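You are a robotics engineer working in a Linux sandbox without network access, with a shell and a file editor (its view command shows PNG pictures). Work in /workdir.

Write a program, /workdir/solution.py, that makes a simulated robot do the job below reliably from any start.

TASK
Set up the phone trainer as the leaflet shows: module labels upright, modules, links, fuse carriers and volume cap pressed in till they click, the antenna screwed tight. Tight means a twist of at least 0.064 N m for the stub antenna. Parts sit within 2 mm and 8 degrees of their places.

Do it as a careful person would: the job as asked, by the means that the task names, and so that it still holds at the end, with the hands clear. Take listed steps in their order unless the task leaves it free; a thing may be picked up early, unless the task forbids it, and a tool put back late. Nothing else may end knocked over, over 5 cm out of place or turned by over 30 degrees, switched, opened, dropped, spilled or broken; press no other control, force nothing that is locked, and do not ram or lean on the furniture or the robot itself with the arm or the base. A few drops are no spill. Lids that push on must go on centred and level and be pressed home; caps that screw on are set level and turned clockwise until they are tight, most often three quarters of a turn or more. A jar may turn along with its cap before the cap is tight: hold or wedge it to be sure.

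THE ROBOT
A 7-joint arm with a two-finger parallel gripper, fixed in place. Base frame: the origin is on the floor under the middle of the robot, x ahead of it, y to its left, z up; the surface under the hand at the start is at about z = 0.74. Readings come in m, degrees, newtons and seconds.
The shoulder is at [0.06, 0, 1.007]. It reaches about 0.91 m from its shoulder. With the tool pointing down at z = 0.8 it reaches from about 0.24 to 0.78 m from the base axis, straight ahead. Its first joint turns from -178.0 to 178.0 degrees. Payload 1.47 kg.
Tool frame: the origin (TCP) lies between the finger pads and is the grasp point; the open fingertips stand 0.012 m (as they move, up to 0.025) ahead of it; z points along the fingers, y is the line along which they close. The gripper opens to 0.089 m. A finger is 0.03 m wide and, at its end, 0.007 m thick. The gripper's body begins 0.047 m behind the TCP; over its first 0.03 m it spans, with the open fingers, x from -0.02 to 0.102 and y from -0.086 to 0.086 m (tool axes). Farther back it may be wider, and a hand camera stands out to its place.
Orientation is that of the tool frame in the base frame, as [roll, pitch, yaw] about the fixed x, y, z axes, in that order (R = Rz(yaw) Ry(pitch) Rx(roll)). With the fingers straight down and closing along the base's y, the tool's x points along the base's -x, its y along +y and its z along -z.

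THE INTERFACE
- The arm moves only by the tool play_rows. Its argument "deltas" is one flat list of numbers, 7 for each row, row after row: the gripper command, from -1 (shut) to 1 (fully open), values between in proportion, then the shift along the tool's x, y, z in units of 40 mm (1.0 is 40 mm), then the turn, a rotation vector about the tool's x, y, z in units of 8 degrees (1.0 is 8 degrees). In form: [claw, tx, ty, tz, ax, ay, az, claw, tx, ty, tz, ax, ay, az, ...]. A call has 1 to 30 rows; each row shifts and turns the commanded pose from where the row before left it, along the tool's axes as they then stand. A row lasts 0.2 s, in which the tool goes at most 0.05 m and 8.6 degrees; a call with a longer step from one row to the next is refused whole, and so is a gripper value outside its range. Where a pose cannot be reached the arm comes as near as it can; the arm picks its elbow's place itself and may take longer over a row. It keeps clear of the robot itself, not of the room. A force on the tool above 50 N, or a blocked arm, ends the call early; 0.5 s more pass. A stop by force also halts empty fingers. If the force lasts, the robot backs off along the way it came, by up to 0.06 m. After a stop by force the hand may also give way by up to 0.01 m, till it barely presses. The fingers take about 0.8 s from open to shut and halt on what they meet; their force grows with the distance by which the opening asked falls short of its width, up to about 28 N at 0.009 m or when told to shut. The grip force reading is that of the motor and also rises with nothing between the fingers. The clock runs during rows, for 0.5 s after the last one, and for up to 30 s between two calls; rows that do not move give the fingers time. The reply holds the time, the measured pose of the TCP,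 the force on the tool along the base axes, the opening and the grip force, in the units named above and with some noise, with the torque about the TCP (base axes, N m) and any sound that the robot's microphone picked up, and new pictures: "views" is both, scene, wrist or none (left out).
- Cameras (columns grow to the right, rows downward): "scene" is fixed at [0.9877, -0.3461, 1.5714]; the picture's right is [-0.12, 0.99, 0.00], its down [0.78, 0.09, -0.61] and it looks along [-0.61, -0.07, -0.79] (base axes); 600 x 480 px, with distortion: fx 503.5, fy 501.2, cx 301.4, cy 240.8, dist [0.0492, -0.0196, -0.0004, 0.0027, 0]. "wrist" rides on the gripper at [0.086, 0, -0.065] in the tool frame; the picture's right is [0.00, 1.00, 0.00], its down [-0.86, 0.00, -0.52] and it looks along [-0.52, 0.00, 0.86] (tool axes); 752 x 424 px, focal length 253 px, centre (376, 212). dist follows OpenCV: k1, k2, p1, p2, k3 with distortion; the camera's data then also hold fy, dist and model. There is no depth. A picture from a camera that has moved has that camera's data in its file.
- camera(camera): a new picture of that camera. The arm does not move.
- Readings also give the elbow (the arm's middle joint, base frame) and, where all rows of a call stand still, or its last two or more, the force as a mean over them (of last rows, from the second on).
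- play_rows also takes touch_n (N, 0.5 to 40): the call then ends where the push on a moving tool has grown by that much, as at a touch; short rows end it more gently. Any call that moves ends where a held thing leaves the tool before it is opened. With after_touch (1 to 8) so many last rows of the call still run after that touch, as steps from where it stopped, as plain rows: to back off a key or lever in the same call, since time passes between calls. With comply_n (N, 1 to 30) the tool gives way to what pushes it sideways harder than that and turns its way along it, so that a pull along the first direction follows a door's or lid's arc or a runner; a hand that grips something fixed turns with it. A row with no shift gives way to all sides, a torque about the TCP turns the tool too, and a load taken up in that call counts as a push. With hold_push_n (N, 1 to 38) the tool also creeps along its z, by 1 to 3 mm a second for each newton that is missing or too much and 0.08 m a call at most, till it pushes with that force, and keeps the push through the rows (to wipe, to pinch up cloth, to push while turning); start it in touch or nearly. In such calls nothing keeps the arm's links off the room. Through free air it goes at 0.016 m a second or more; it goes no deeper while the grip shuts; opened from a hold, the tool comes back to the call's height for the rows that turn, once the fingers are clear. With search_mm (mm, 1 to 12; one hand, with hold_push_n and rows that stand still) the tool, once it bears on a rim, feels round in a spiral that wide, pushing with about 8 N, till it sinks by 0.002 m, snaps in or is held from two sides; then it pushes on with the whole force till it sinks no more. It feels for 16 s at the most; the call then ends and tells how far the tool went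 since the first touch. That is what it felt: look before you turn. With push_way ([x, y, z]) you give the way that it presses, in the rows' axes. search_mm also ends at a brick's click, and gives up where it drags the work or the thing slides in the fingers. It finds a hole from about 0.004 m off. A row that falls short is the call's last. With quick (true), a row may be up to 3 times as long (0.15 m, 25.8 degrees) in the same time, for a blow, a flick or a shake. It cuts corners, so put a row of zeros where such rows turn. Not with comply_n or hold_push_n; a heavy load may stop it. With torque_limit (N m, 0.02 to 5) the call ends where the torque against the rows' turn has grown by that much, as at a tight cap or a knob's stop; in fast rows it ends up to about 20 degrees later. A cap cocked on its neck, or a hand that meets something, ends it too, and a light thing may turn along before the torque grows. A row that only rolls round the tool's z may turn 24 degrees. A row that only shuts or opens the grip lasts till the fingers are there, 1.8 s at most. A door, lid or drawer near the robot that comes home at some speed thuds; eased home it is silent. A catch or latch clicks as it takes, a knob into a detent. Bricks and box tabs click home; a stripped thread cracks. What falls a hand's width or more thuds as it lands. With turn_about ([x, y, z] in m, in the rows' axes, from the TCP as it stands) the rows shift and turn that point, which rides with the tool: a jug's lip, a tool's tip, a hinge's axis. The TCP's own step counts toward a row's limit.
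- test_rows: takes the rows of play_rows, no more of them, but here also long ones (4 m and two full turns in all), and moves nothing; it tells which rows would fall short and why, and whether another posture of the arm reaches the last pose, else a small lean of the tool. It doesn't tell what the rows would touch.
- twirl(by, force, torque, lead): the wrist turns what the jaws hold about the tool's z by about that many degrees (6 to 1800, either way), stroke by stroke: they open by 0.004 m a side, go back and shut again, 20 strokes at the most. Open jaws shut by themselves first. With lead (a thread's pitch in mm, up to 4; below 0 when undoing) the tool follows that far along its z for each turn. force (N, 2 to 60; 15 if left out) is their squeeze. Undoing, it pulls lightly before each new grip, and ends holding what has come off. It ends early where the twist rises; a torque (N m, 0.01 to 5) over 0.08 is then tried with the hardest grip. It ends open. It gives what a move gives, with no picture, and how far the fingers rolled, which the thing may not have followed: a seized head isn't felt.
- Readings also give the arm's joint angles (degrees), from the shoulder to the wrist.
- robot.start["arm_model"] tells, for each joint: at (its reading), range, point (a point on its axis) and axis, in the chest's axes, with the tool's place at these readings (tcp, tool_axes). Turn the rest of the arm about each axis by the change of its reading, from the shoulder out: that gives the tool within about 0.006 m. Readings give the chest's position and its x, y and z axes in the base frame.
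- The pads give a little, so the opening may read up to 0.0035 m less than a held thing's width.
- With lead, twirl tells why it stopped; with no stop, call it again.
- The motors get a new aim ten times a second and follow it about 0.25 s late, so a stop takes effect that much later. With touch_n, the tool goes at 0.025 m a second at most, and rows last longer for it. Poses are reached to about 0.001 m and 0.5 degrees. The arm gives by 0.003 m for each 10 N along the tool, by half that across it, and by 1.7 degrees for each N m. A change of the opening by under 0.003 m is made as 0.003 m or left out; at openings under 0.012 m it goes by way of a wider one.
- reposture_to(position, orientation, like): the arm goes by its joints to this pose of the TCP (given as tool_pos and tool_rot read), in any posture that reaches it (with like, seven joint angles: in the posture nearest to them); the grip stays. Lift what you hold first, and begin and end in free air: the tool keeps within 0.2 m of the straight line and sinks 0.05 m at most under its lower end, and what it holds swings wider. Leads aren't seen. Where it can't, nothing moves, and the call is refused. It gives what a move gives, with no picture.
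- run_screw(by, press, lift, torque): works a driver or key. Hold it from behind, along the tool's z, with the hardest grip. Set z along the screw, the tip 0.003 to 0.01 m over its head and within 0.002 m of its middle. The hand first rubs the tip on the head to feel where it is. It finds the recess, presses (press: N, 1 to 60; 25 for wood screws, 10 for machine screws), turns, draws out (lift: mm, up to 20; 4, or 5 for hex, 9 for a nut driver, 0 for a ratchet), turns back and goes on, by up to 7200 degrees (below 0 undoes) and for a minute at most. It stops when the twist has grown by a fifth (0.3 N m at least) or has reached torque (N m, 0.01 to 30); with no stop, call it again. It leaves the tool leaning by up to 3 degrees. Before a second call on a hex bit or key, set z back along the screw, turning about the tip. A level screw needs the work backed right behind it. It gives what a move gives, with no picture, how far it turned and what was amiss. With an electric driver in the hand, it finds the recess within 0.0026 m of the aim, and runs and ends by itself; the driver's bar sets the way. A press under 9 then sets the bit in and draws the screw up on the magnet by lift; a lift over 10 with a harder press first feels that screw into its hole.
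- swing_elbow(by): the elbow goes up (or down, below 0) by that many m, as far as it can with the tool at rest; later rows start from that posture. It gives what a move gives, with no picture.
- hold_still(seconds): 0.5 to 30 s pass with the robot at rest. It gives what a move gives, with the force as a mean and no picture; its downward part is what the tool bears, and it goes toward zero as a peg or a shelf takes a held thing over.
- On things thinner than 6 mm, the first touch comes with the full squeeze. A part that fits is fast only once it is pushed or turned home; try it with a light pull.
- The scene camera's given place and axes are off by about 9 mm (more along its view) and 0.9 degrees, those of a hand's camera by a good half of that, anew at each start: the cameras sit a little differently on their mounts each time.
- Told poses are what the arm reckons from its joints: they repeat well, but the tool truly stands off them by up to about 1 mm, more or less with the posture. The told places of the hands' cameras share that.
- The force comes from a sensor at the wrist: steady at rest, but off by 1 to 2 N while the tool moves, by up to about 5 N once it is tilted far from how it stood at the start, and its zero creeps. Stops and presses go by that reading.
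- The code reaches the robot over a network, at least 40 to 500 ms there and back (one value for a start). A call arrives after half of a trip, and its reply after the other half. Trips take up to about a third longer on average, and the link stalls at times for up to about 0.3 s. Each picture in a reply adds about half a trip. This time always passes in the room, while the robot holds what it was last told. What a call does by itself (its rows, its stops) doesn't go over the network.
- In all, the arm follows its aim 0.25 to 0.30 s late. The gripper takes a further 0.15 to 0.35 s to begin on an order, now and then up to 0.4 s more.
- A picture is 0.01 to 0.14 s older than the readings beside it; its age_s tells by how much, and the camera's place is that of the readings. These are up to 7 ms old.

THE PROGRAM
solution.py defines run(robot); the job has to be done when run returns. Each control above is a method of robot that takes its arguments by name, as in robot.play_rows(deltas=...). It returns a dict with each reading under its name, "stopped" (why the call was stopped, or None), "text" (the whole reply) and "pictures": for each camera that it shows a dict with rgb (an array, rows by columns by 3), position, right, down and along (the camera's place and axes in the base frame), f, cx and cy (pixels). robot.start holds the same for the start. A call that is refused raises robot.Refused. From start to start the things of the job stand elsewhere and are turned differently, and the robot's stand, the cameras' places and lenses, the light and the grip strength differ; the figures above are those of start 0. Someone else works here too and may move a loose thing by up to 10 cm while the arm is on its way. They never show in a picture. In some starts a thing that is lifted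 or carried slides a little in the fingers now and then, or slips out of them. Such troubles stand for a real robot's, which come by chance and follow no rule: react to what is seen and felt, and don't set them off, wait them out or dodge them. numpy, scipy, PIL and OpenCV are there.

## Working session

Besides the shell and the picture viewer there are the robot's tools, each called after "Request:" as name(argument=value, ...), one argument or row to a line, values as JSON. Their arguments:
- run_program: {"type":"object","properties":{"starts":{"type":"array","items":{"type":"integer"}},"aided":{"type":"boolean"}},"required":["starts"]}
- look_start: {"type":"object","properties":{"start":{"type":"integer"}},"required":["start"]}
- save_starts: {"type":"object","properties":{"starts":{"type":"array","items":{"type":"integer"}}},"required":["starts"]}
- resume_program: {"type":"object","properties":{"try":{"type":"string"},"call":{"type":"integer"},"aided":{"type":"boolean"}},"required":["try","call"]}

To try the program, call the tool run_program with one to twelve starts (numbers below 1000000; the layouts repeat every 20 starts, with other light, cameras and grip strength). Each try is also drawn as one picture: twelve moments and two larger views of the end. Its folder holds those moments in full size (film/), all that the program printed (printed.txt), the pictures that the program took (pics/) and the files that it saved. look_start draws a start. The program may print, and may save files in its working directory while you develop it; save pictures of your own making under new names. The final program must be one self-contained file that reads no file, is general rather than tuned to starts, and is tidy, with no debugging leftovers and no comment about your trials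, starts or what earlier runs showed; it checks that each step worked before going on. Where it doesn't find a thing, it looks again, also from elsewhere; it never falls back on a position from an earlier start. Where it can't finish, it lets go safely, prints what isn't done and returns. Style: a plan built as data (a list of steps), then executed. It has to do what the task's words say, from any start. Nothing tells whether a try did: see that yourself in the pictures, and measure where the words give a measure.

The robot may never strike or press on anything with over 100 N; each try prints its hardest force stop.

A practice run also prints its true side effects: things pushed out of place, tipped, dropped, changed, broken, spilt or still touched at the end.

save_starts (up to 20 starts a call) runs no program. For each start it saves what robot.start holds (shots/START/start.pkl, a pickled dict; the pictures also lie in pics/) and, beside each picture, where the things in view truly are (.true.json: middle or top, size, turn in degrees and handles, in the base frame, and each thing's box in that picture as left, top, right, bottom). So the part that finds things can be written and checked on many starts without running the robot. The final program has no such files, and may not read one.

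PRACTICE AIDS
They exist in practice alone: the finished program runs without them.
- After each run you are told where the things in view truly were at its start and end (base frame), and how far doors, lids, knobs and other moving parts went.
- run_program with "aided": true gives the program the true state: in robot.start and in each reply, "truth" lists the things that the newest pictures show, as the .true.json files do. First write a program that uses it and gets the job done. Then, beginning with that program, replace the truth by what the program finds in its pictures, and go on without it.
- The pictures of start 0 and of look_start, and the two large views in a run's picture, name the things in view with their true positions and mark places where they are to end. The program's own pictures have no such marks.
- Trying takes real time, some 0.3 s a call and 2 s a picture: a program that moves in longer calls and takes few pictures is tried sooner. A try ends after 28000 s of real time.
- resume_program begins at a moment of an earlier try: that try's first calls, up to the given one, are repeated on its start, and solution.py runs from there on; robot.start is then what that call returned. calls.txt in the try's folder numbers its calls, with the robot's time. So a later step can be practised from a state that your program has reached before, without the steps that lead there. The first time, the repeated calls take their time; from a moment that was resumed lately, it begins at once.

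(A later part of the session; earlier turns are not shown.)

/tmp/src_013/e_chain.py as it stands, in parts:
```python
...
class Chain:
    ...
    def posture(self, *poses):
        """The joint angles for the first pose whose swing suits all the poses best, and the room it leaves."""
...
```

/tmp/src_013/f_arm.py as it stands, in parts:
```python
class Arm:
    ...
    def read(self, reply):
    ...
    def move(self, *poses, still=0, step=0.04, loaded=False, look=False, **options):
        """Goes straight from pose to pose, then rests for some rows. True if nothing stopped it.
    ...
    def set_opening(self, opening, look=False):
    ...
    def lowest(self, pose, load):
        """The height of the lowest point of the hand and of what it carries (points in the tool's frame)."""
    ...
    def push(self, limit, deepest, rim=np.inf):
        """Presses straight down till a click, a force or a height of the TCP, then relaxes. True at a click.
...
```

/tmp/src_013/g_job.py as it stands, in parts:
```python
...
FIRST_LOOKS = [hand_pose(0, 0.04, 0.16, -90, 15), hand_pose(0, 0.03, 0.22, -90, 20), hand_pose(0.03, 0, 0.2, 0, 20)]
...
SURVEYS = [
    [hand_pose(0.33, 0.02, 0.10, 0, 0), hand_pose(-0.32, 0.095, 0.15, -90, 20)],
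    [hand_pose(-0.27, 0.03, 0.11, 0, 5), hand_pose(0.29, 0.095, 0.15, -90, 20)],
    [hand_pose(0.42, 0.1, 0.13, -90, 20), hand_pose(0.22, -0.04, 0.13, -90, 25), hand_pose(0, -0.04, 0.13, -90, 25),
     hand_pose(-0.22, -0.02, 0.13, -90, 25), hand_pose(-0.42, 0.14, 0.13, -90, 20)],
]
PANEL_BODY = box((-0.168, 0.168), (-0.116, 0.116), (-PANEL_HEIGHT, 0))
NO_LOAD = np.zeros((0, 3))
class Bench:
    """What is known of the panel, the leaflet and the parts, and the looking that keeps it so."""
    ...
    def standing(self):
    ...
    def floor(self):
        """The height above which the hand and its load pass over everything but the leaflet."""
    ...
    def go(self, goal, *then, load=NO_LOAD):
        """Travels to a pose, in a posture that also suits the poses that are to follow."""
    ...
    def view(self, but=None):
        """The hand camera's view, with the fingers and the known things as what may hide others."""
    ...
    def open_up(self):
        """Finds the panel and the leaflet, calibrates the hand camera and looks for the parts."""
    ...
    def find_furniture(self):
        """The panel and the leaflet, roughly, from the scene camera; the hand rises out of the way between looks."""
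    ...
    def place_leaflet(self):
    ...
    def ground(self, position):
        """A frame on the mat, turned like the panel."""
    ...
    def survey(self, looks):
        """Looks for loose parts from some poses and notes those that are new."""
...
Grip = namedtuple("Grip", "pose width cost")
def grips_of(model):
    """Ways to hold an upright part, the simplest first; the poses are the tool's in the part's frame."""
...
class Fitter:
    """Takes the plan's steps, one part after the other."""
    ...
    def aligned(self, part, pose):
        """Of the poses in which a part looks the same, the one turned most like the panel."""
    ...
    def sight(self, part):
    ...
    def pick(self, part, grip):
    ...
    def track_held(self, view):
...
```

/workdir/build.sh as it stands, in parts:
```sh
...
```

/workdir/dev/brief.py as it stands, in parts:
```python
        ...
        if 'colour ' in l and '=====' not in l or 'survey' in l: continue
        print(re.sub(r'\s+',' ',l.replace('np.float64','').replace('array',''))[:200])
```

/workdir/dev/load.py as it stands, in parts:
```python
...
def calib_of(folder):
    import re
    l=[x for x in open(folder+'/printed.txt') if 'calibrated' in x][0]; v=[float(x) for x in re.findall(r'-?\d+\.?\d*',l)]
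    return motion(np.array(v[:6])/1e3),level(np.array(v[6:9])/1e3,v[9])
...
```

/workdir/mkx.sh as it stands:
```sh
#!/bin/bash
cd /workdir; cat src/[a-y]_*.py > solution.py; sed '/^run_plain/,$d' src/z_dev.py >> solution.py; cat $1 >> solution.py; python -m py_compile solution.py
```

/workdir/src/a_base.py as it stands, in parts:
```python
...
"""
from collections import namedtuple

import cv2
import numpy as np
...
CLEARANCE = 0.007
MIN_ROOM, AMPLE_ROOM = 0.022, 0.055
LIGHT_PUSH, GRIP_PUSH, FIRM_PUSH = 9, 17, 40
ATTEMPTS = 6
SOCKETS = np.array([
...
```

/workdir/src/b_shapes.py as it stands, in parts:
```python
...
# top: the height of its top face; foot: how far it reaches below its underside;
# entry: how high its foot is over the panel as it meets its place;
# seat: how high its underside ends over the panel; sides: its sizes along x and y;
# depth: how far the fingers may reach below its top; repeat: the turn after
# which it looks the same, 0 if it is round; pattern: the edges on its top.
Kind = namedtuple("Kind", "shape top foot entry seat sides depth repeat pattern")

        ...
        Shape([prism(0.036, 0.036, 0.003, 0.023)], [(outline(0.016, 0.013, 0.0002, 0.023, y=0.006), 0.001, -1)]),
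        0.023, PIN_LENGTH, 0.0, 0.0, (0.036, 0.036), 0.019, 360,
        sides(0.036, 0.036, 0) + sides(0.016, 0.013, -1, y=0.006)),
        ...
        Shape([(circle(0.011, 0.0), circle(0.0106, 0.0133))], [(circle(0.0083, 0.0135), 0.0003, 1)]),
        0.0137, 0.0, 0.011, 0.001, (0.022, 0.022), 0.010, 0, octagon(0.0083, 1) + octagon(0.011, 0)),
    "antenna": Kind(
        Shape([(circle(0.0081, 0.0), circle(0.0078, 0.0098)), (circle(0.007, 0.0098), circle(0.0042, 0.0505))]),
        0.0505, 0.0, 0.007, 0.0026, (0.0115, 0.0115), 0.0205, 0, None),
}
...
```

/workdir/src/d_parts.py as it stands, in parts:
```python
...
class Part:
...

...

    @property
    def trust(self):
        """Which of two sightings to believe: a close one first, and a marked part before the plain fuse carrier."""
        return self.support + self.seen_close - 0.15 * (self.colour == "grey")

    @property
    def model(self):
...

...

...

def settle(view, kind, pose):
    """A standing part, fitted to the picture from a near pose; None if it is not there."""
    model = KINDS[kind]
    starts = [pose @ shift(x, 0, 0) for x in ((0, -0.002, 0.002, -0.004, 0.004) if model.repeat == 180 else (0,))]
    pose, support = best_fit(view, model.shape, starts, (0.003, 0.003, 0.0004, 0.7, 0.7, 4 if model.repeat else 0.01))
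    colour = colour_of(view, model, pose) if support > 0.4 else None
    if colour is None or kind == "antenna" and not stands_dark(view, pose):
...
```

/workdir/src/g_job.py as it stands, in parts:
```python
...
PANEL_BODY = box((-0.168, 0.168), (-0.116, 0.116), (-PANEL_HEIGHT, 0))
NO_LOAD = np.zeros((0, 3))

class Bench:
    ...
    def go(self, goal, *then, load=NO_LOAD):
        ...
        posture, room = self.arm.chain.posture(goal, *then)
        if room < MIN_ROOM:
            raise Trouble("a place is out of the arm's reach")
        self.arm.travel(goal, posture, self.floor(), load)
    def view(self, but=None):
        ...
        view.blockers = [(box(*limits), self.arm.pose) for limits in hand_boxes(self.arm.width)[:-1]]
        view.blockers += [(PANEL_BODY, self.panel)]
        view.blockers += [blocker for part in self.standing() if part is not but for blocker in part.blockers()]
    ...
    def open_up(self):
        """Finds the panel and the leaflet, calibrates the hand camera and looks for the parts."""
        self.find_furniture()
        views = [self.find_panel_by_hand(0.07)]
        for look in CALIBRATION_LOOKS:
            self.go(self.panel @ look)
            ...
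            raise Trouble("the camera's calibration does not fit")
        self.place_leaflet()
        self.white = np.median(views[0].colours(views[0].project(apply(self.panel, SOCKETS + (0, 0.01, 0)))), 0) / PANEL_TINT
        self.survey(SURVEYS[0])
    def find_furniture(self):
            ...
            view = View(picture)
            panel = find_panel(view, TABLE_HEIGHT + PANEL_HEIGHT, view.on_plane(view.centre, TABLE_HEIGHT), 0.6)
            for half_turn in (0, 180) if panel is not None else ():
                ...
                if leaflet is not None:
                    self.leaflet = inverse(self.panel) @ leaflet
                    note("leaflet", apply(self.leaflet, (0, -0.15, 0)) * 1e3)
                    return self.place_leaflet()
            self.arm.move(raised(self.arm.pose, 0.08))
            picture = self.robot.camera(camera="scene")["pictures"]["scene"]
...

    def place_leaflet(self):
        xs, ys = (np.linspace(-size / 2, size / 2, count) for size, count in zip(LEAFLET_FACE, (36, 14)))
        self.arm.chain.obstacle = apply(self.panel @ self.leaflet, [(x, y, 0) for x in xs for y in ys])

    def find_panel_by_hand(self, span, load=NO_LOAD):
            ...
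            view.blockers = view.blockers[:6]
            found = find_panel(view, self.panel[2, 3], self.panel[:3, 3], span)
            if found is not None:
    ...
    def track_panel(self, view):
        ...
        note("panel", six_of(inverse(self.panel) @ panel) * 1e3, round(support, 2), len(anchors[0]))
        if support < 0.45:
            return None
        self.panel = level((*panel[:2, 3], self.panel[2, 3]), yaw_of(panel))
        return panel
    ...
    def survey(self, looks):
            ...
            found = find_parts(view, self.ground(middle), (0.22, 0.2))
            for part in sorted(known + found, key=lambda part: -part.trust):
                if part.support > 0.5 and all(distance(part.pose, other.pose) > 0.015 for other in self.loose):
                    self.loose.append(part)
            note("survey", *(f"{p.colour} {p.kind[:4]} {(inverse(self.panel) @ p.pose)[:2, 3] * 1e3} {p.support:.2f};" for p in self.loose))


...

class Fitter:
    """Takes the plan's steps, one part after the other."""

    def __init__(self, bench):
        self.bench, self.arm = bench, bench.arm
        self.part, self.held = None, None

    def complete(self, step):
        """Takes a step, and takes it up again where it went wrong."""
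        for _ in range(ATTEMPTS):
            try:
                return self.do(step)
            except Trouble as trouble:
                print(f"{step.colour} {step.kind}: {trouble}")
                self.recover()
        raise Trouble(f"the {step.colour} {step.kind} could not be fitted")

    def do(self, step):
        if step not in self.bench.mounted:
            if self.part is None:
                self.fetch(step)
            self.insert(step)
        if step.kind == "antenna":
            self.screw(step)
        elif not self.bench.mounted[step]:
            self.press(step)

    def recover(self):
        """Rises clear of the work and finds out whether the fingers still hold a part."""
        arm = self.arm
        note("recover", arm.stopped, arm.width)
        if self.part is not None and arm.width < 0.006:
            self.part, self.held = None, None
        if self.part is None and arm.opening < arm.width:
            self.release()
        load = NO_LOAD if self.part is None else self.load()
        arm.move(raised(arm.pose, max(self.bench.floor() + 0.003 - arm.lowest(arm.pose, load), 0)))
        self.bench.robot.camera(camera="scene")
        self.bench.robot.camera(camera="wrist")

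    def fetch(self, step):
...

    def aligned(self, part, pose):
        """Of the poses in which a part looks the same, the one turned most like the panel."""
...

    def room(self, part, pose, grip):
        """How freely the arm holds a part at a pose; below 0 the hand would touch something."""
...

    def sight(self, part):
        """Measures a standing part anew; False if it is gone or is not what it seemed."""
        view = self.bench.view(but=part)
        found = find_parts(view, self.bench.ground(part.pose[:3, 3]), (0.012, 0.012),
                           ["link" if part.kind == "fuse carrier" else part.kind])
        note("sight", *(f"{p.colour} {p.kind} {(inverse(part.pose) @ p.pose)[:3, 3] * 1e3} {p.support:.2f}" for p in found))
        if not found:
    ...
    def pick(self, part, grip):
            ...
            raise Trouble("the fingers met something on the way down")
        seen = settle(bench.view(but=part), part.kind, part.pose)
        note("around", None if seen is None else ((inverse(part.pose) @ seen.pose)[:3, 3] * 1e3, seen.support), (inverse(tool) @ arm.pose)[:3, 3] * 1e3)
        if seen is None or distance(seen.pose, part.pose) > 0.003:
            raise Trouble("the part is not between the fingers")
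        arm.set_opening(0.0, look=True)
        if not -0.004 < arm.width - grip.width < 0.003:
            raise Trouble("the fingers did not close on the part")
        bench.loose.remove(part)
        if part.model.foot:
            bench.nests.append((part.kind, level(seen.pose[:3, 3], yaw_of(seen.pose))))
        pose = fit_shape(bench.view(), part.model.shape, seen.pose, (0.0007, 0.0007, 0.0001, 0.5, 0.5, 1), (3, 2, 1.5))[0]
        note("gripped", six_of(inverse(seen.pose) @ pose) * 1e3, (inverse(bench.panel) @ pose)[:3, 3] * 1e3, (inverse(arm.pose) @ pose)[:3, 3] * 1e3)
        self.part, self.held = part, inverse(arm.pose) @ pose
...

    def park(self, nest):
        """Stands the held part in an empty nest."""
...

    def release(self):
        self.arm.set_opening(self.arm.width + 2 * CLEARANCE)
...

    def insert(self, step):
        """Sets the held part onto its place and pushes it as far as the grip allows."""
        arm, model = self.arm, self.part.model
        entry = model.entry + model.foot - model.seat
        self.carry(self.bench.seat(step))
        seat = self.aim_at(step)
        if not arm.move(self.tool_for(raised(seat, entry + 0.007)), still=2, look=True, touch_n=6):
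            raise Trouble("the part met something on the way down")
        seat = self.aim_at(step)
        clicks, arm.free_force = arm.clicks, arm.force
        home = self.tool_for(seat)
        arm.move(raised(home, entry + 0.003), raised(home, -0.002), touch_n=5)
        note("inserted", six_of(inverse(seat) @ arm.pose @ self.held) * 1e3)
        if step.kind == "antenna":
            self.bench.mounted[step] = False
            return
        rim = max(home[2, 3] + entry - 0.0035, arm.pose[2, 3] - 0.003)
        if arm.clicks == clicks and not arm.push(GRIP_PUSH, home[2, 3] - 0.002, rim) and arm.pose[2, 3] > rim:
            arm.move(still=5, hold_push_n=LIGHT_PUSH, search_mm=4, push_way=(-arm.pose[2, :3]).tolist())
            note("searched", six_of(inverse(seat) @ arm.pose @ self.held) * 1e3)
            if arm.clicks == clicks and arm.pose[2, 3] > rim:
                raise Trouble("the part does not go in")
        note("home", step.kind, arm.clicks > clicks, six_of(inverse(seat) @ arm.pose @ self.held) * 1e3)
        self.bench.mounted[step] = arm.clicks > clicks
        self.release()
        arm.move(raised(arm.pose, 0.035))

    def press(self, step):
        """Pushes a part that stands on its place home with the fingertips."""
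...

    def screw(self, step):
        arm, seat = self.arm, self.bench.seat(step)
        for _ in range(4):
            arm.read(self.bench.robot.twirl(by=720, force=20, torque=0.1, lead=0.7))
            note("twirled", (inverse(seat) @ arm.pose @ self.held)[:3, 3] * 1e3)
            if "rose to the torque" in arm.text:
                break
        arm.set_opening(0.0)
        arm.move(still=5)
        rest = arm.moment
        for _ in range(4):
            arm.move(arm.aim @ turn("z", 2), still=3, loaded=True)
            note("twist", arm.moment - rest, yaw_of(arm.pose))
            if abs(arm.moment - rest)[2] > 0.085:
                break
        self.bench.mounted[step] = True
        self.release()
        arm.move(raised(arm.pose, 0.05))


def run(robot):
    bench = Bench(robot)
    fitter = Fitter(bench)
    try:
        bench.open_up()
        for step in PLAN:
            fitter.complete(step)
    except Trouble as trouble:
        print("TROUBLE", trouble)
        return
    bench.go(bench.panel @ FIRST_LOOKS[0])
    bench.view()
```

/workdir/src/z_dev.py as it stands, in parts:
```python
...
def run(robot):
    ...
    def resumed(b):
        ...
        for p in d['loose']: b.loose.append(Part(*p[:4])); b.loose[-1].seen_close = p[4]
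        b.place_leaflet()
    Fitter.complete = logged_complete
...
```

```bash
cd /workdir; python - <<'E'
p='src/b_shapes.py'; s=open(p).read()
s=s.replace("""# entry: how high its foot is over the panel as it meets its place;
""","""# lead: how far it still has to go down when it first meets its place;
""").replace('"shape top foot entry seat','"shape top foot lead seat')
s=s.replace("PIN_LENGTH, 0.0, 0.0,","PIN_LENGTH, PIN_LENGTH, 0.0,").replace("0.0137, 0.0, 0.011, 0.001,","0.0137, 0.0, 0.01, 0.001,").replace("0.0505, 0.0, 0.007, 0.0026,","0.0505, 0.0, 0.0044, 0.0026,")
open(p,'w').write(s)
p='src/a_base.py'; s=open(p).read()
s=s.replace("MIN_ROOM, AMPLE_ROOM = 0.022, 0.055","LEAST_ROOM, FAIR_ROOM, AMPLE_ROOM = 0.016, 0.022, 0.055")
s=s.replace("ATTEMPTS = 6","TIGHT_TWIST, AIMED_TWIST = 0.064, 0.1\nATTEMPTS = 6")
open(p,'w').write(s)

p='src/g_job.py'; s=open(p).read()
s=s.replace("if room < MIN_ROOM:\n            raise Trouble(\"a place","if room < LEAST_ROOM:\n            raise Trouble(\"a place")
s=s.replace("NO_LOAD = np","LEAFLET_BODY = box((-0.21, 0.21), (-0.15, 0.15), (-0.002, 0))\nNO_LOAD = np")
s=s.replace("view.blockers += [(PANEL_BODY, self.panel)]","view.blockers += [(PANEL_BODY, self.panel), (LEAFLET_BODY, self.leaflet)]")
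s=s.replace("panel = find_panel(view, TABLE_HEIGHT + PANEL_HEIGHT, view.on_plane(view.centre, TABLE_HEIGHT), 0.6)","panel = find_panel(view, view.on_plane(view.centre, TABLE_HEIGHT), 0.6, [TABLE_HEIGHT + PANEL_HEIGHT])")
s=s.replace("""                    self.leaflet = inverse(self.panel) @ leaflet
                    note("leaflet", apply(self.leaflet, (0, -0.15, 0)) * 1e3)
                    return self.place_leaflet()
""","""                    return self.place_leaflet(leaflet)
""")
s=s.replace("""    def place_leaflet(self):
""","""    def place_leaflet(self, pose):
""").replace("""        self.arm.chain.obstacle = apply(self.panel @ self.leaflet, [(x, y, 0) for x in xs for y in ys])""","""        self.leaflet, self.arm.chain.obstacle = pose, apply(pose, [(x, y, 0) for x in xs for y in ys])""")
s=s.replace("""        self.find_furniture()
        views""","""        self.find_furniture()
        behind = inverse(self.panel) @ self.leaflet
        views""").replace("        self.place_leaflet()\n","        self.place_leaflet(self.panel @ behind)\n")
s=s.replace("found = find_panel(view, self.panel[2, 3], self.panel[:3, 3], span)","found = find_panel(view, self.panel[:3, 3], span, self.panel[2, 3] + np.arange(-0.021, 0.022, 0.007))")
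s=s.replace("""        if support < 0.45:
            return None
""","""        if support < 0.45 and view.sees(apply(self.panel, PANEL.marks[0][0])).sum() > 12 and len(anchors[0]) < 8:
            return None
""")
s=s.replace("""            for part in sorted(known + found, key=lambda part: -part.trust):
                if part.support > 0.5 and all(distance(part.pose, other.pose) > 0.015 for other in self.loose):
                    self.loose.append(part)
""","""            for part in sorted(known + found, key=lambda part: -part.trust):
                clear = PANEL_BODY.gap(apply(inverse(self.panel), part.pose[:3, 3])) > 0.01
                if clear and part.plausible and all(distance(part.pose, other.pose) > 0.015 for other in self.loose):
                    self.loose.append(part)
""")
a=s.index("class Fitter:"); b=s.index("    def aligned(")
s=s[:a]+'''class Fitter:
    """Takes the plan's steps, one part after the other."""

    def __init__(self, bench):
        self.bench, self.arm = bench, bench.arm
        self.part, self.held = None, None

    def complete(self, step):
        """Takes a step, and takes it up again where it went wrong."""
        for _ in range(ATTEMPTS):
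            try:
                return self.do(step)
            except Trouble as trouble:
                print(f"{step.colour} {step.kind}: {trouble}")
                self.recover()
        raise Trouble(f"the {step.colour} {step.kind} could not be fitted")

    def do(self, step):
        if step not in self.bench.mounted:
            self.fetch(step)
            self.insert(step)
        if step.kind == "antenna":
            self.screw(step)
        elif not self.bench.mounted[step]:
            self.press(step)

    def recover(self):
        """Rises clear of the work and finds out whether the fingers still hold a part."""
        arm = self.arm
        note("recover", arm.stopped, arm.width)
        arm.move(still=2)
        if self.part is not None and arm.width < 0.006:
            self.part, self.held = None, None
        if self.part is None and arm.opening < arm.width:
            self.release()
        load = NO_LOAD if self.part is None else self.load()
        arm.move(raised(arm.pose, max(self.bench.floor() + 0.003 - arm.lowest(arm.pose, load), 0)))
        self.bench.robot.camera(camera="scene")
        self.bench.robot.camera(camera="wrist")

    def fetch(self, step):
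        """Gets a step's part into a grip that suits its place, if need be by way of an empty nest."""
        target = self.bench.seat(step)
        for _ in range(3):
            if self.part is None:
                self.pick(*self.choose(step))
            if self.suits(target):
                return
            self.park(next((nest for nest in self.nests_for(self.part, target) if self.suits(nest)), None))
        raise Trouble("no grip suits its place")

    def choose(self, step):
        """A loose part for a step, and a grip for it; the hand looks further afield till it has one."""
        bench, target = self.bench, self.bench.seat(step)
        for looks in [[]] + SURVEYS:
            bench.survey(looks)
            parts = [part for part in bench.loose if (part.kind, part.colour) == (step.kind, step.colour)]
            for part in sorted(parts, key=lambda part: (part.trust < 0.6, distance(part.pose, bench.panel))):
                places = chain([target], self.nests_for(part, target))
                grip = next(filter(None, (self.plan_grip(part, place) for place in places)), None)
                if grip:
                    return part, grip
        raise Trouble("it is not to be found within reach")

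'''+s[b:]
a=s.index("    def room(self, part"); b=s.index("    def sight(")
s=s[:a]+'''    def room(self, part, pose, grip, gap=0.002):
        """How freely the arm holds a part at a pose; below 0 the open hand would come within gap of something."""
        tool = pose @ grip.pose
        others = [apply(other.pose, other.model.shape.points) for other in self.bench.standing() if other is not part]
        rim = apply(self.bench.panel, outline(0.336, 0.232, 0.003, 0.0, spacing=0.004))
        points = apply(inverse(tool), np.vstack(others + [rim]))
        if min(box_gap(points, limits) for limits in hand_boxes(grip.width + 2 * CLEARANCE)) < gap:
            return -1.0
        return self.arm.chain.posture(tool, raised(tool, 0.06))[1]

    def suits(self, pose):
        """Whether the held part can be set down at a pose as it is gripped."""
        return self.room(self.part, pose, Grip(inverse(self.held), self.arm.width, 0), 0.0002) >= LEAST_ROOM

    def plan_grip(self, part, target):
        """The best grip that suits both where a part stands and its target, or None."""
        part.pose = self.aligned(part, part.pose)
        best, best_merit = None, -np.inf
        for grip in grips_of(part.model):
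            if AMPLE_ROOM - grip.cost <= best_merit:
                break
            room = self.room(part, part.pose, grip)
            if room >= FAIR_ROOM:
                room = min(room, self.room(part, target, grip), AMPLE_ROOM)
            if room >= FAIR_ROOM and room - grip.cost > best_merit:
                best, best_merit = grip, room - grip.cost
        return best

    def nests_for(self, part, target):
        """The empty nests from which a part can be taken anew for its target, the nearest first."""
        for kind, nest in sorted(self.bench.nests, key=lambda nest: distance(nest[1], self.bench.panel)):
            if KINDS[kind].sides == part.model.sides and self.plan_grip(Part(part.kind, part.colour, nest), target):
                yield nest

'''+s[b:]
s=s.replace('''        found = find_parts(view, self.bench.ground(part.pose[:3, 3]), (0.012, 0.012),
                           ["link" if part.kind == "fuse carrier" else part.kind])
''','''        found = find_parts(view, self.bench.ground(part.pose[:3, 3]), (0.012, 0.012), [part.kind])
        found = sorted((seen for seen in found if seen.plausible), key=lambda seen: -seen.support)
''')
s=s.replace('''        seen = settle(bench.view(but=part), part.kind, part.pose)
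        note("around", None if seen is None else ((inverse(part.pose) @ seen.pose)[:3, 3] * 1e3, seen.support), (inverse(tool) @ arm.pose)[:3, 3] * 1e3)
        if seen is None or distance(seen.pose, part.pose) > 0.003:
            raise Trouble("the part is not between the fingers")
        arm.set_opening(0.0, look=True)
        if not -0.004 < arm.width - grip.width < 0.003:
            raise Trouble("the fingers did not close on the part")
        bench.loose.remove(part)
        if part.model.foot:
            bench.nests.append((part.kind, level(seen.pose[:3, 3], yaw_of(seen.pose))))
        pose = fit_shape(bench.view(), part.model.shape, seen.pose, (0.0007, 0.0007, 0.0001, 0.5, 0.5, 1), (3, 2, 1.5))[0]
        note("gripped", six_of(inverse(seen.pose) @ pose) * 1e3,''','''        seen, support = fit_standing(bench.view(but=part), part.model, part.pose)
        note("around", ((inverse(part.pose) @ seen)[:3, 3] * 1e3, support), (inverse(tool) @ arm.pose)[:3, 3] * 1e3)
        if support < 0.4 or distance(seen, part.pose) > 0.003:
            raise Trouble("the part is not between the fingers")
        arm.set_opening(0.0, look=True)
        bench.loose.remove(part)
        if not -0.004 < arm.width - grip.width < 0.003:
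            raise Trouble("the fingers did not close on the part")
        if part.model.foot:
            bench.nests.append((part.kind, level(seen[:3, 3], yaw_of(seen))))
        pose = fit_shape(bench.view(), part.model.shape, seen, (0.0007, 0.0007, 0.0001, 0.5, 0.5, 1), (3, 2, 1.5))[0]
        note("gripped", six_of(inverse(seen) @ pose) * 1e3,''')
a=s.index("    def park(self"); b=s.index("    def release(")
s=s[:a]+'''    def set_in(self, seat, force):
        """Lowers the held part's foot into its hole, feeling round for it if need be. True at a click."""
        arm, lead = self.arm, self.part.model.lead
        clicks, arm.free_force = arm.clicks, arm.force
        home = self.tool_for(seat)
        if arm.move(raised(home, lead + 0.003), raised(home, -0.002), touch_n=5) or arm.clicks > clicks:
            return arm.clicks > clicks
        note("inserted", six_of(inverse(seat) @ arm.pose @ self.held) * 1e3)
        rim = max(home[2, 3] + lead - 0.0035, arm.pose[2, 3] - 0.003)
        if not arm.push(force, home[2, 3] - 0.002, rim) and arm.pose[2, 3] > rim:
            arm.move(still=5, hold_push_n=LIGHT_PUSH, search_mm=4, push_way=(-arm.pose[2, :3]).tolist())
            note("searched", six_of(inverse(seat) @ arm.pose @ self.held) * 1e3)
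            if arm.clicks == clicks and arm.pose[2, 3] > rim:
                raise Trouble("the part does not go in")
        return arm.clicks > clicks

    def park(self, nest):
        """Stands the held part in an empty nest."""
        arm, part = self.arm, self.part
        if nest is None:
            raise Trouble("there is no nest in which to take it anew")
        self.carry(nest)
        arm.move(self.tool_for(raised(nest, part.model.lead + 0.007)), still=2, look=True, touch_n=6)
        self.track_held(self.bench.view())
        self.set_in(nest, LIGHT_PUSH)
        note("parked", (inverse(nest) @ arm.pose @ self.held)[:3, 3] * 1e3)
        part.pose = nest
        self.bench.nests = [other for other in self.bench.nests if other[1] is not nest]
        self.bench.loose.append(part)
        self.release()

'''+s[b:]
a=s.index("    def insert(self"); b=s.index("    def press(")
s=s[:a]+'''    def insert(self, step):
        """Sets the held part onto its place and pushes it as far as the grip allows."""
        arm, model = self.arm, self.part.model
        self.carry(self.bench.seat(step))
        seat = self.aim_at(step)
        if not arm.move(self.tool_for(raised(seat, model.lead + 0.007)), still=2, look=True, touch_n=6):
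            raise Trouble("the part met something on the way down")
        seat = self.aim_at(step)
        if step.kind == "antenna":
            return self.set_on_thread(step, seat)
        self.bench.mounted[step] = self.set_in(seat, GRIP_PUSH)
        note("home", step.kind, self.bench.mounted[step], six_of(inverse(seat) @ arm.pose @ self.held) * 1e3)
        self.release()
        arm.move(raised(arm.pose, 0.035))

    def set_on_thread(self, step, seat):
        """Lowers the held antenna over its stud, till it meets the thread."""
        arm, home = self.arm, self.tool_for(seat)
        start = home[2, 3] + self.part.model.lead + 0.0015
        arm.move(raised(home, self.part.model.lead + 0.003), home, touch_n=4)
        note("inserted", six_of(inverse(seat) @ arm.pose @ self.held) * 1e3)
        if arm.pose[2, 3] > start:
            arm.move(still=5, hold_push_n=4, search_mm=4)
        if arm.pose[2, 3] > start:
            raise Trouble("it does not go over its stud")
        self.bench.mounted[step] = False

'''+s[b:]
a=s.index("    def screw(self")
s=s[:a]+'''    def screw(self, step):
        """Turns the antenna down its thread, and checks that it then resists a tight twist."""
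        arm, seat = self.arm, self.bench.seat(step)
        for _ in range(4):
            arm.read(self.bench.robot.twirl(by=720, force=20, torque=AIMED_TWIST, lead=0.7))
            note("twirled", (inverse(seat) @ arm.pose @ self.held)[:3, 3] * 1e3)
            if "rose to the torque" in arm.text:
                break
        arm.set_opening(0.0)
        arm.move(still=5)
        rest = arm.moment
        for _ in range(6):
            arm.move(arm.aim @ turn("z", 2), still=3, loaded=True)
            note("twist", arm.moment - rest, yaw_of(arm.pose))
            self.bench.mounted[step] = abs(arm.moment - rest)[2] > 1.2 * TIGHT_TWIST
            if self.bench.mounted[step]:
                break
        self.release()
        arm.move(raised(arm.pose, 0.05))
        if not self.bench.mounted[step]:
            raise Trouble("it is not tight")


def run(robot):
    bench = Bench(robot)
    fitter = Fitter(bench)
    try:
        bench.open_up()
        for step in PLAN:
            fitter.complete(step)
    except Trouble as trouble:
        print("TROUBLE", trouble)
        return
    bench.go(bench.panel @ FIRST_LOOKS[0])
    bench.view()
'''
open(p,'w').write(s)

p='src/d_parts.py'; s=open(p).read()
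s=s.replace('''    @property
    def model(self):''','''    @property
    def plausible(self):
        return self.support > (0.62 if self.model.repeat else 0.5)

    @property
    def model(self):''')
s=s.replace('''def settle(view, kind, pose):
    """A standing part, fitted to the picture from a near pose; None if it is not there."""
    model = KINDS[kind]
    starts = [pose @ shift(x, 0, 0) for x in ((0, -0.002, 0.002, -0.004, 0.004) if model.repeat == 180 else (0,))]
    pose, support = best_fit(view, model.shape, starts, (0.003, 0.003, 0.0004, 0.7, 0.7, 4 if model.repeat else 0.01))
''','''def fit_standing(view, model, pose):
    starts = [pose @ shift(x, 0, 0) for x in ((0, -0.002, 0.002, -0.004, 0.004) if model.repeat == 180 else (0,))]
    return best_fit(view, model.shape, starts, (0.003, 0.003, 0.0004, 0.7, 0.7, 4 if model.repeat else 0.01))


def settle(view, kind, pose):
    """A standing part, fitted to the picture from a near pose; None if it is not there."""
    model = KINDS[kind]
    pose, support = fit_standing(view, model, pose)
''')
open(p,'w').write(s)
p='src/a_base.py'; s=open(p).read()
s=s.replace("from collections import namedtuple\n","from collections import namedtuple\nfrom itertools import chain\n")
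open(p,'w').write(s)
p='src/z_dev.py'; s=open(p).read()
s=s.replace("b.place_leaflet()","b.place_leaflet(b.leaflet)")
open(p,'w').write(s)
E
grep -n "chain" src/*.py | head -30
```

```text
src/a_base.py:13:from itertools import chain
src/f_arm.py:5:        self.robot, self.chain = robot, Chain(robot.start)
src/f_arm.py:62:        chain = self.chain
src/f_arm.py:65:            legs = [(up, chain.solve(up, self.joints) if distance(up, self.pose) else self.joints),
src/f_arm.py:66:                    (over, chain.solve(over, posture)), (goal, chain.solve(goal, posture))]
src/f_arm.py:70:            need = min(0.03, chain.room(legs[0][1]), chain.room(legs[2][1])) - 0.003
src/f_arm.py:71:            if all(self.lowest(chain.forward(joints)[0], load) > floor and chain.room(joints) > need for joints in across):
src/f_arm.py:102:        inward = unit((self.chain.shoulder - start[:3, 3]) * (1, 1, 0))
src/g_job.py:44:        posture, room = self.arm.chain.posture(goal, *then)
src/g_job.py:93:        self.leaflet, self.arm.chain.obstacle = pose, apply(pose, [(x, y, 0) for x in xs for y in ys])
src/g_job.py:216:                places = chain([target], self.nests_for(part, target))
src/g_job.py:236:        return self.arm.chain.posture(tool, raised(tool, 0.06))[1]
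```

```bash
cd /workdir; sed -i 's/^from itertools import chain$//' src/a_base.py; python - <<'E'
p='src/a_base.py'; s=open(p).read()
s=s.replace("from collections import namedtuple\n\n\n","import itertools\nfrom collections import namedtuple\n\n")
open(p,'w').write(s)
p='src/g_job.py'; s=open(p).read()
s=s.replace("places = chain(","places = itertools.chain(")
s=s.replace("""        part.pose = nest
""","""        if distance(arm.pose @ self.held, nest) > 0.005:
            raise Trouble("the part does not go down in the nest")
        part.pose = nest
""")
open(p,'w').write(s)
E
head -18 src/a_base.py | tail -8; ./build.sh; python -m pyflakes solution.py 2>/dev/null | head
```

```text
"""
import itertools
from collections import namedtuple

import cv2
import numpy as np
from scipy.optimize import least_squares
from scipy.spatial import ConvexHull
1352 solution.py
```

Request:
run_program(
  starts=[5,6],
  aided=true,
)

```text
start 5: the program ran to its end; ended at 699 s after 452 calls; force stops 3, the hardest at 50 N; side effects: none; picture: runs/014_start5/film.png
truly, at the start (base frame, m): phone trainer panel middle [0.414, -0.484, 0.764], turned 45.0 degrees; orange charger module middle [0.214, -0.67, 0.762], turned 45.0 degrees; green battery module middle [0.067, -0.704, 0.762], turned 45.0 degrees; red power module middle [0.226, -0.771, 0.762], turned 45.0 degrees; blue processor module middle [0.158, -0.613, 0.762], turned 45.0 degrees; teal display module middle [0.169, -0.715, 0.762], turned 45.0 degrees; yellow audio module middle [0.271, -0.726, 0.762], turned 45.0 degrees; purple memory module middle [0.112, -0.658, 0.762], turned 45.0 degrees; white radio module middle [0.124, -0.76, 0.762], turned 45.0 degrees; black bridging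 link middle [0.486, -0.25, 0.761], turned 45.0 degrees; black bridging link middle [0.571, -0.165, 0.761], turned 45.0 degrees; black bridging link middle [0.572, -0.251, 0.761], turned 45.0 degrees; black bridging link middle [0.614, -0.209, 0.761], turned 45.0 degrees; black bridging link middle [0.573, -0.337, 0.761], turned 45.0 degrees; black bridging link middle [0.66, -0.339, 0.761], turned 45.0 degrees; red bridging link middle [0.528, -0.207, 0.761], turned 45.0 degrees
truly, at the end (base frame, m): phone trainer panel middle [0.414, -0.484, 0.764], turned 45.0 degrees; orange charger module middle [0.281, -0.529, 0.781], turned 45.0 degrees; green battery module middle [0.34, -0.47, 0.781], turned 45.0 degrees; red power module middle [0.4, -0.411, 0.781], turned 45.0 degrees; blue processor module middle [0.459, -0.352, 0.781], turned 45.0 degrees; teal display module middle [0.325, -0.573, 0.781], turned 45.0 degrees; yellow audio module middle [0.384, -0.514, 0.781], turned 45.0 degrees; purple memory module middle [0.444, -0.455, 0.781], turned 45.0 degrees; white radio module middle [0.503, -0.395, 0.781], turned 45.0 degrees; black bridging link middle [0.37, -0.44, 0.781], turned 45.0 degrees; black bridging link middle [0.571, -0.165, 0.761], turned 45.0 degrees; black bridging link middle [0.572, -0.251, 0.761], turned 45.0 degrees; black bridging link middle [0.614, -0.209, 0.761], turned 45.0 degrees; black bridging link middle [0.311, -0.5, 0.78], turned 46.0 degrees; black bridging link middle [0.66, -0.339, 0.761], turned 45.0 degrees; red bridging link middle [0.528, -0.207, 0.761], turned 45.0 degrees
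s far as the arm can: row 3 (row 3: joint 7 at its end (1 is at the shoulder); short by 0.009 m and 2.0 degrees)
#429 play t672 [ -9.2  30.7 296.2] F [-0.   0.8  0.1] w 0.0 J [ -23   74 -126   51   84  131  160]
#430 play t674 [ -9.9  32.1 293.7] F [0.2 0.3 0.3] w 0.0 J [ -23   75 -126   52   84  131  160]
#431 play t675 [ -9.8  31.8 290.8] F [0.1 0.3 0.3] w 0.0 J [ -22   76 -126   53   84  131  159]
#432 play t676 [ -9.8  32.  287.9] F [0.2 0.3 0.1] w 0.0 J [ -22   76 -126   54   84  131  159]
#433 play t677 [-10.   32.5 284.5] F [0.1 0.3 0.3] w 0.0 J [ -21   77 -126   55   84  130  158]
#434 play t679 [ -9.9  32.5 281.2] F [0.1 0.4 0.3] w 0.0 J [ -21   77 -126   56   84  130  158]
#435 play t680 [-10.   33.4 278.5] F [0.2 0.5 0.4] w 0.0 J [ -20   78 -126   57   83  130  158]
#436 play t681 [-10.   33.4 275.4] F [0.3 0.5 0.2] w 0.0 J [ -20   78 -126   58   83  130  158]
#437 play t682 [-10.   33.4 272.3] F [0.1 0.4 0.2] w 0.0 J [ -20   79 -126   59   83  130  157]
#438 play t683 [-10.   33.4 269.4] F [0.  0.3 0.3] w 0.0 J [ -20   79 -126   60   83  129  157]
#439 play t685 [-10.   33.3 266.6] F [0.2 0.3 0.3] w 0.0 J [ -19   80 -126   60   83  129  157]
#440 play t686 [-10.3  34.6 263.7] F [0.2 0.5 0.2] w 0.0 J [ -19   80 -126   61   83  129  156]
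#441 play t687 [-10.5  34.6 260.2] F [0.1 0.5 0.2] w 0.0 J [ -18   80 -126   62   83  128  156]
#442 play t688 [-10.3  34.4 257. ] F [0.1 0.5 0.3] w 0.0 J [ -18   81 -126   63   83  128  156]
#443 play t690 [-10.5  34.4 254.3] F [0.2 0.4 0.3] w 0.0 J [ -18   81 -125   63   83  128  156]
#444 play t691 [-10.5  34.7 251.1] F [0.2 0.3 0.4] w 0.0 J [ -17   82 -125   64   82  128  156]
#445 play t692 [-10.7  34.6 248.2] F [0.1 0.5 0.3] w 0.0 J [ -17   82 -125   64   82  128  156]
#446 play t693 [-10.7  35.5 245.2] F [0.2 0.5 0.1] w 0.0 J [ -17   83 -125   65   82  127  155]
#447 play t696 [ -1.9  11.2 315.1] F [0.4 0.3 0.3] w 0.0 J [ -36   64 -116   25   87  131  175]
   . pressed [  -1.53   50.5  -268.75]
#448 play t696 [ -1.9  12.9 318.9] F [0.1 0.4 0. ] w 0.0 J [ -37   63 -115   22   88  131  176] out of reach, approached as far as the arm can: row 1 (row 1: joint 7 at its end (1 is at the shoulder); short by 0.031 m and 0.0 degrees)
black link: it did not click
   . recover None 0.0
#449 play t698 [ -2.1  13.  318.9] F [0.2 0.4 0.1] w 0.0 J [ -37   63 -115   22   88  131  176]
#450 play t698 [ -2.1  13.  318.9] F [0.2 0.4 0.1] w 0.0 J [ -37   63 -115   22   88  131  176]
TROUBLE the black link could not be fitted

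start 6: the program ran to its end; ended at 1081 s after 591 calls; force stops 0; side effects: trainer aerial is still touched; picture: runs/014_start6/film.png
truly, at the start (base frame, m): phone trainer panel middle [0.422, -0.496, 0.764], turned 44.0 degrees; orange charger module middle [0.221, -0.679, 0.762], turned 44.0 degrees; green battery module middle [0.074, -0.712, 0.762], turned 44.0 degrees; red power module middle [0.232, -0.781, 0.762], turned 44.0 degrees; blue processor module middle [0.165, -0.622, 0.762], turned 44.0 degrees; teal display module middle [0.176, -0.724, 0.762], turned 44.0 degrees; yellow audio module middle [0.277, -0.736, 0.762], turned 44.0 degrees; purple memory module middle [0.12, -0.667, 0.762], turned 44.0 degrees; white radio module middle [0.13, -0.769, 0.762], turned 44.0 degrees; black bridging link middle [0.497, -0.262, 0.761], turned 44.0 degrees; black bridging link middle [0.582, -0.178, 0.761], turned 44.0 degrees; black bridging link middle [0.583, -0.264, 0.761], turned 44.0 degrees; black bridging link middle [0.626, -0.222, 0.761], turned 44.0 degrees; black bridging link middle [0.584, -0.35, 0.761], turned 44.0 degrees; black bridging link middle [0.67, -0.353, 0.761], turned 44.0 degrees; red bridging link middle [0.54, -0.22, 0.761], turned 44.0 degrees
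truly, at the end (base frame, m): phone trainer panel middle [0.422, -0.495, 0.764], turned 44.0 degrees; orange charger module middle [0.289, -0.539, 0.781], turned 44.0 degrees; green battery module middle [0.349, -0.48, 0.781], turned 44.0 degrees; red power module middle [0.409, -0.422, 0.781], turned 44.0 degrees; blue processor module middle [0.469, -0.363, 0.781], turned 44.0 degrees; teal display module middle [0.333, -0.583, 0.781], turned 44.0 degrees; yellow audio module middle [0.393, -0.525, 0.781], turned 44.0 degrees; purple memory module middle [0.452, -0.466, 0.78], turned 44.0 degrees; white radio module middle [0.512, -0.407, 0.781], turned 44.0 degrees; black bridging link middle [0.379, -0.451, 0.78], turned 45.0 degrees; black bridging link middle [0.482, -0.436, 0.78], turned 44.0 degrees; black bridging link middle [0.439, -0.392, 0.78], turned 45.0 degrees; black bridging link middle [0.422, -0.495, 0.78], turned 45.0 degrees; black bridging link middle [0.319, -0.51, 0.78], turned 46.0 degrees; black bridging link middle [0.362, -0.554, 0.78], turned 44.0 degrees; red bridging link middle [0.52, -0.489, 0.78], turned 44.0 degrees
F [ 0.  -0.6 -0.2] w 0.0112 J [-55  12   0 113   4  41 -12]
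#568 repo t1050 [145.7  81.1  95.3] F [-0.4 -0.5 -0.6] w 0.0112 J [-39  15   0 115   0  50 -83]
#569 play t1051 [145.5  81.   95.1] F [-0.3 -0.5 -0.5] w 0.0112 J [-39  15   0 115   0  50 -83] wrist
   . held [-0.16  0.13 -0.1 ] 0.73 or [-0.19  0.15  0.27 -0.57 12.68 -0.03] 0.72 0.0112
   . panel [ 0.68  0.59 -0.21  0.19 -0.12 -0.25] 0.0 2
#570 repo t1054 [ -1.6  26.7 161.5] F [ 0.  -0.6 -0.3] w 0.0112 J [-54  12  -1 113   4  41 -13]
#571 play t1055 [ -1.8  26.7 161.5] F [ 0.1 -0.3 -0.4] w 0.0112 J [-54  12  -1 112   4  41 -13] wrist
black antenna: the panel has been moved
   . recover None 0.0112
#572 play t1057 [ -1.8  26.8 161.5] F [ 0.1 -0.3 -0.3] w 0.0112 J [-54  12  -1 112   4  41 -13]
#573 play t1058 [ -1.7  26.7 161.5] F [ 0.1 -0.3 -0.3] w 0.0112 J [-54  12  -1 112   4  41 -13]
#576 repo t1061 [146.   80.8  95.2] F [-0.2 -0.5 -0.4] w 0.0112 J [-39  15   0 115   0  50 -83]
#577 play t1062 [145.7  80.7  95.3] F [-0.2 -0.4 -0.4] w 0.0112 J [-39  15   0 115   0  50 -83] wrist
   . held [-0.09 -0.01 -0.34] 0.73 or [ -1.6   -0.09  -2.66  -1.41 -47.71   0.11] 0.73 0.0112
   . panel [ 0.89  0.85 -0.29  0.26 -0.14  0.11] 0.0 2
#578 repo t1065 [ -1.6  26.  162. ] F [ 0.  -0.3 -0.5] w 0.0112 J [-54  12  -1 112   4  41 -12]
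#579 play t1066 [ -1.6  26.2 161.7] F [ 0.1 -0.2 -0.4] w 0.0112 J [-54  12  -1 112   4  42 -12] wrist
black antenna: the panel has been moved
   . recover None 0.0112
#580 play t1068 [ -1.6  26.2 161.8] F [ 0.2 -0.2 -0.4] w 0.0112 J [-54  12  -1 112   4  42 -12]
#581 play t1069 [ -1.6  26.2 161.8] F [ 0.2 -0.2 -0.4] w 0.0112 J [-54  12  -1 112   4  42 -12]
#584 repo t1072 [145.6  80.4  94.9] F [ 0.1 -0.2 -0.7] w 0.0112 J [-38  15  -1 115   0  50 -84]
#585 play t1073 [145.7  80.8  95. ] F [-0.  -0.3 -0.2] w 0.0112 J [-38  15  -1 115   0  50 -83] wrist
   . held [-0.12  0.09 -0.06] 0.73 or [-0.11  0.11  0.18 -0.54  7.87 -0.02] 0.73 0.0112
   . panel [ 0.81  0.66 -0.25  0.22 -0.12 -0.  ] 0.0 2
#586 repo t1076 [ -1.3  26.3 161.5] F [ 0.1 -0.4 -0.5] w 0.0112 J [-55  12   0 113   4  41 -12]
#587 play t1077 [ -1.2  26.4 161.4] F [ 0.2 -0.3 -0.4] w 0.0112 J [-55  12   0 113   4  41 -12] wrist
black antenna: the panel has been moved
   . recover None 0.0112
#588 play t1079 [ -1.2  26.4 161.4] F [ 0.2 -0.3 -0.4] w 0.0112 J [-55  12   0 113   4  41 -12]
#589 play t1080 [ -1.2  26.4 161.4] F [ 0.2 -0.3 -0.4] w 0.0112 J [-55  12   0 113   4  41 -12]
TROUBLE the black antenna could not be fitted
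```

```bash
cd /workdir; cat > dev/tr.py <<'E'
# troubles with context: tr.py folder [before]
import sys,re
L=[re.sub(r' +',' ',l.replace('np.float64','').replace('array','')).rstrip() for l in open(sys.argv[1]+'/printed.txt')]
L=[re.sub(r'stops so far: \d+, the hardest at \d+ N','',l)[:230] for l in L if '. survey' not in l]
k=int(sys.argv[2]) if len(sys.argv)>2 else 10; mx=int(sys.argv[3]) if len(sys.argv)>3 else 1
idx=[i for i,l in enumerate(L) if not l.startswith(('#',' .'))]
print(len(idx),'troubles:',[ (L[i]) for i in idx][:14])
for i in idx[:mx]: print('...'); print('\n'.join(L[max(i-k,0):i+1]))
E
python dev/tr.py runs/014_start5 0; grep -n "=====" runs/014_start5/printed.txt | tail -1; awk '/=====/{n++} n==10' runs/014_start5/printed.txt | sed 's/  */ /g' | cut -c1-250 | head -36; python dev/tr.py runs/014_start6 8
```

```text
7 troubles: ['black link: it did not click', 'black link: it did not click', 'black link: it did not click', 'black link: it did not click', 'black link: it did not click', 'black link: it did not click', 'TROUBLE the black link could not be fitted']
...
black link: it did not click
377:   . ===== 269 (4, 'link', 'black', (0.0, 0.062))
 . ===== 269 (4, 'link', 'black', (0.0, 0.062))
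#270 play t469 [-84.3 61.9 75.4] F [ 0.1 0.5 -0.2] w 0.026 J [ -62 24 -1 105 1 50 -109]
#271 repo t474 [221.6 116.1 79.5] F [0.4 0.4 1. ] w 0.026 J [-18 20 -3 110 -24 63 129]
#272 play t475 [222. 114.7 67.9] F [ 0.2 -0.1 0.9] w 0.026 J [-18 22 -3 111 -24 61 130]
#273 play t476 [221.9 115. 67.7] F [0.5 0.3 1.1] w 0.026 J [-18 22 -3 111 -24 61 130] wrist
 . sight black link [ 1.74 -0.74 0.06] 0.93
#274 play t480 [223.1 114.9 16.3] F [0.1 0.2 1.3] w 0.026 J [-17 27 -4 112 -26 55 132] touch_n wrist
 . around (array([-0.13, 0.02, -0.09]), np.float64(0.8823499512478792)) [0.25 0.1 0. ]
#275 play t481 [223.1 115. 16.3] F [0.5 0. 1.2] w 0.012 J [-17 27 -4 112 -26 54 133] wrist
 . gripped [ 0.29 -0.01 -0. -1.35 2.48 4.96] [217.19 115.3 -18.14] [-8.68 0. 33.57]
#276 play t483 [223. 114.7 88.2] F [0.5 0.4 1.2] w 0.012 J [-19 20 -2 110 -25 64 129]
#277 repo t485 [ 6.8 61.4 84. ] F [ 0.7 -0.1 0.9] w 0.012 J [-43 21 -2 111 -31 53 110]
#278 play t486 [ 6. 61.3 84.1] F [0.7 0.1 1. ] w 0.012 J [-43 21 -2 111 -31 53 110] wrist
 . held [ 0.04 -0.03 -0.51] 0.67 or [ 0.13 -0.05 -1.19 -0.03 18.08 0.04] 0.72 0.012
 . panel [ 0.02 -0.12 0.57 -2.13 0.71 -0.32] 0.98 14
#279 play t489 [ 5.6 62. 53.2] F [0.4 0.1 1.2] w 0.012 J [-43 24 -3 112 -32 48 112] touch_n wrist
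 . held [ 0.12 -0.1 -1.13] 0.66 or [ 3.25 -0.37 -4.84 -1.28 -77.59 0.24] 0.7 0.012
 . panel [ 0.09 0.06 0.36 -3.06 0.95 0.06] 0.98 15
#280 play t491 [ 6.2 62. 44. ] F [0.3 0.3 0.9] w 0.012 J [-43 25 -4 112 -33 48 112] touch_n TOUCH
 . inserted [ 0.16 0.27 9.39 4.73 -0.35 6.64]
#281 play t492 [ 6.4 62.2 41.5] F [ 0.5 -1.8 1.7] w 0.012 J [-43 25 -4 112 -33 47 113]
#282 play t494 [ 6.3 62.2 37.9] F [ 0.4 -1.6 1.2] w 0.012 J [-43 25 -4 112 -33 47 113]
#283 play t495 [ 6.2 62.2 36. ] F [ 0.6 -0. 1.7] w 0.012 J [-43 26 -4 112 -33 47 113]
#284 play t496 [ 6.2 61.6 35.8] F [0.8 1.7 7.6] w 0.012 J [-43 26 -4 112 -33 47 113]
#285 play t497 [ 6.4 61.8 35.8] F [-0.1 1.1 10.8] w 0.012 J [-42 26 -4 112 -33 46 114]
#286 play t498 [ 6.5 61.9 35.7] F [-0.1 0.4 15.1] w 0.012 J [-42 26 -4 113 -33 46 114]
#287 play t500 [ 6.5 62.2 35.6] F [ 0. 0.2 19.2] w 0.012 J [-42 25 -4 113 -34 46 114]
#288 play t501 [ 6.3 62.2 35.9] F [ 0.2 -0.3 2.1] w 0.012 J [-42 26 -4 112 -33 46 113]
 . home link False [ 0.42 0.39 1.27 3.13 -3.83 5.63]
#289 play t502 [ 6.4 62.2 35.9] F [0.4 0.1 1.2] w 0.026 J [-42 26 -4 112 -33 46 113]
#290 play t503 [ 7.1 62.7 70.8] F [0.6 0.4 1.3] w 0.026 J [-42 22 -4 112 -31 50 110]
#291 play t508 [-0.1 62.7 74.6] F [-0. 0.1 0. ] w 0.0 J [ 0 96 -108 95 85 111 175] out of reach, approached as far as the arm can: row 18 (row 18: joint 7 at its end (1 is at the shoulder); short by 0.0 m and 6.0 degrees)
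#292 play t510 [ 1.2 62.3 74. ] F [ 0.1 0.2 -0.2] w 0.0 J [ -2 102 -114 95 91 117 176] touch_n out of reach, approached as far as the arm can: row 1 (row 1: joint 7 at its end (1 is at the shoulder); short by 0.005 m and 7.0 degrees)
#293 play t512 [ 3.3 60.2 101.3] F [0.2 0.2 0.2] w 0.0 J [ -1 99 -115 89 82 115 134]
#294 play t513 [ -4. 70.6 100.1] F [0.2 0.4 0.1] w 0.0 J [ 0 100 -115 92 81 114 132]
#295 play t515 [-4. 71.6 97.2] F [0.2 0.3 0.1] w 0.0 J [ 0 100 -114 92 81 114 132]
7 troubles: ['black antenna: the panel has been moved', 'black antenna: the panel has been moved', 'black antenna: the panel has been moved', 'black antenna: the panel has been moved', 'black antenna: the panel has been moved', 'black antenna: the panel has been moved', 'TROUBLE the black antenna could not be fitted']
...
#542 play t1014 [275.1 -25. 84.4] F [-0.1 -0.1 -0.9] w 0.0112 J [-29 40 1 78 0 62 -72]
#543 play t1015 [275.3 -25. 94. ] F [-0.3 -0.3 -0.6] w 0.0112 J [-29 40 1 77 0 63 -72]
#544 repo t1017 [145.3 80.3 95.4] F [-0. -0.4 -0.4] w 0.0112 J [-38 15 -2 115 1 50 -84]
#545 play t1018 [145.5 80.5 95.2] F [ 0. -0.3 -0.5] w 0.0112 J [-38 15 -2 115 1 50 -84] wrist
 . held [-0.14 0.15 -0.32] 0.72 or [-0.06 0.19 0.13 -0.81 15.15 -0.04] 0.74 0.0112
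 . panel [ 0.61 1.1 -0.27 0.24 -0.13 -0.34] 0.0 2
#546 repo t1021 [ -1.9 25.5 161.4] F [ 0. -0.3 -0.6] w 0.0112 J [-54 12 -1 112 4 41 -12]
#547 play t1022 [ -1.7 25.6 161.1] F [ 0. -0.3 -0.5] w 0.0112 J [-54 12 -1 112 4 41 -12] wrist
black antenna: the panel has been moved
```

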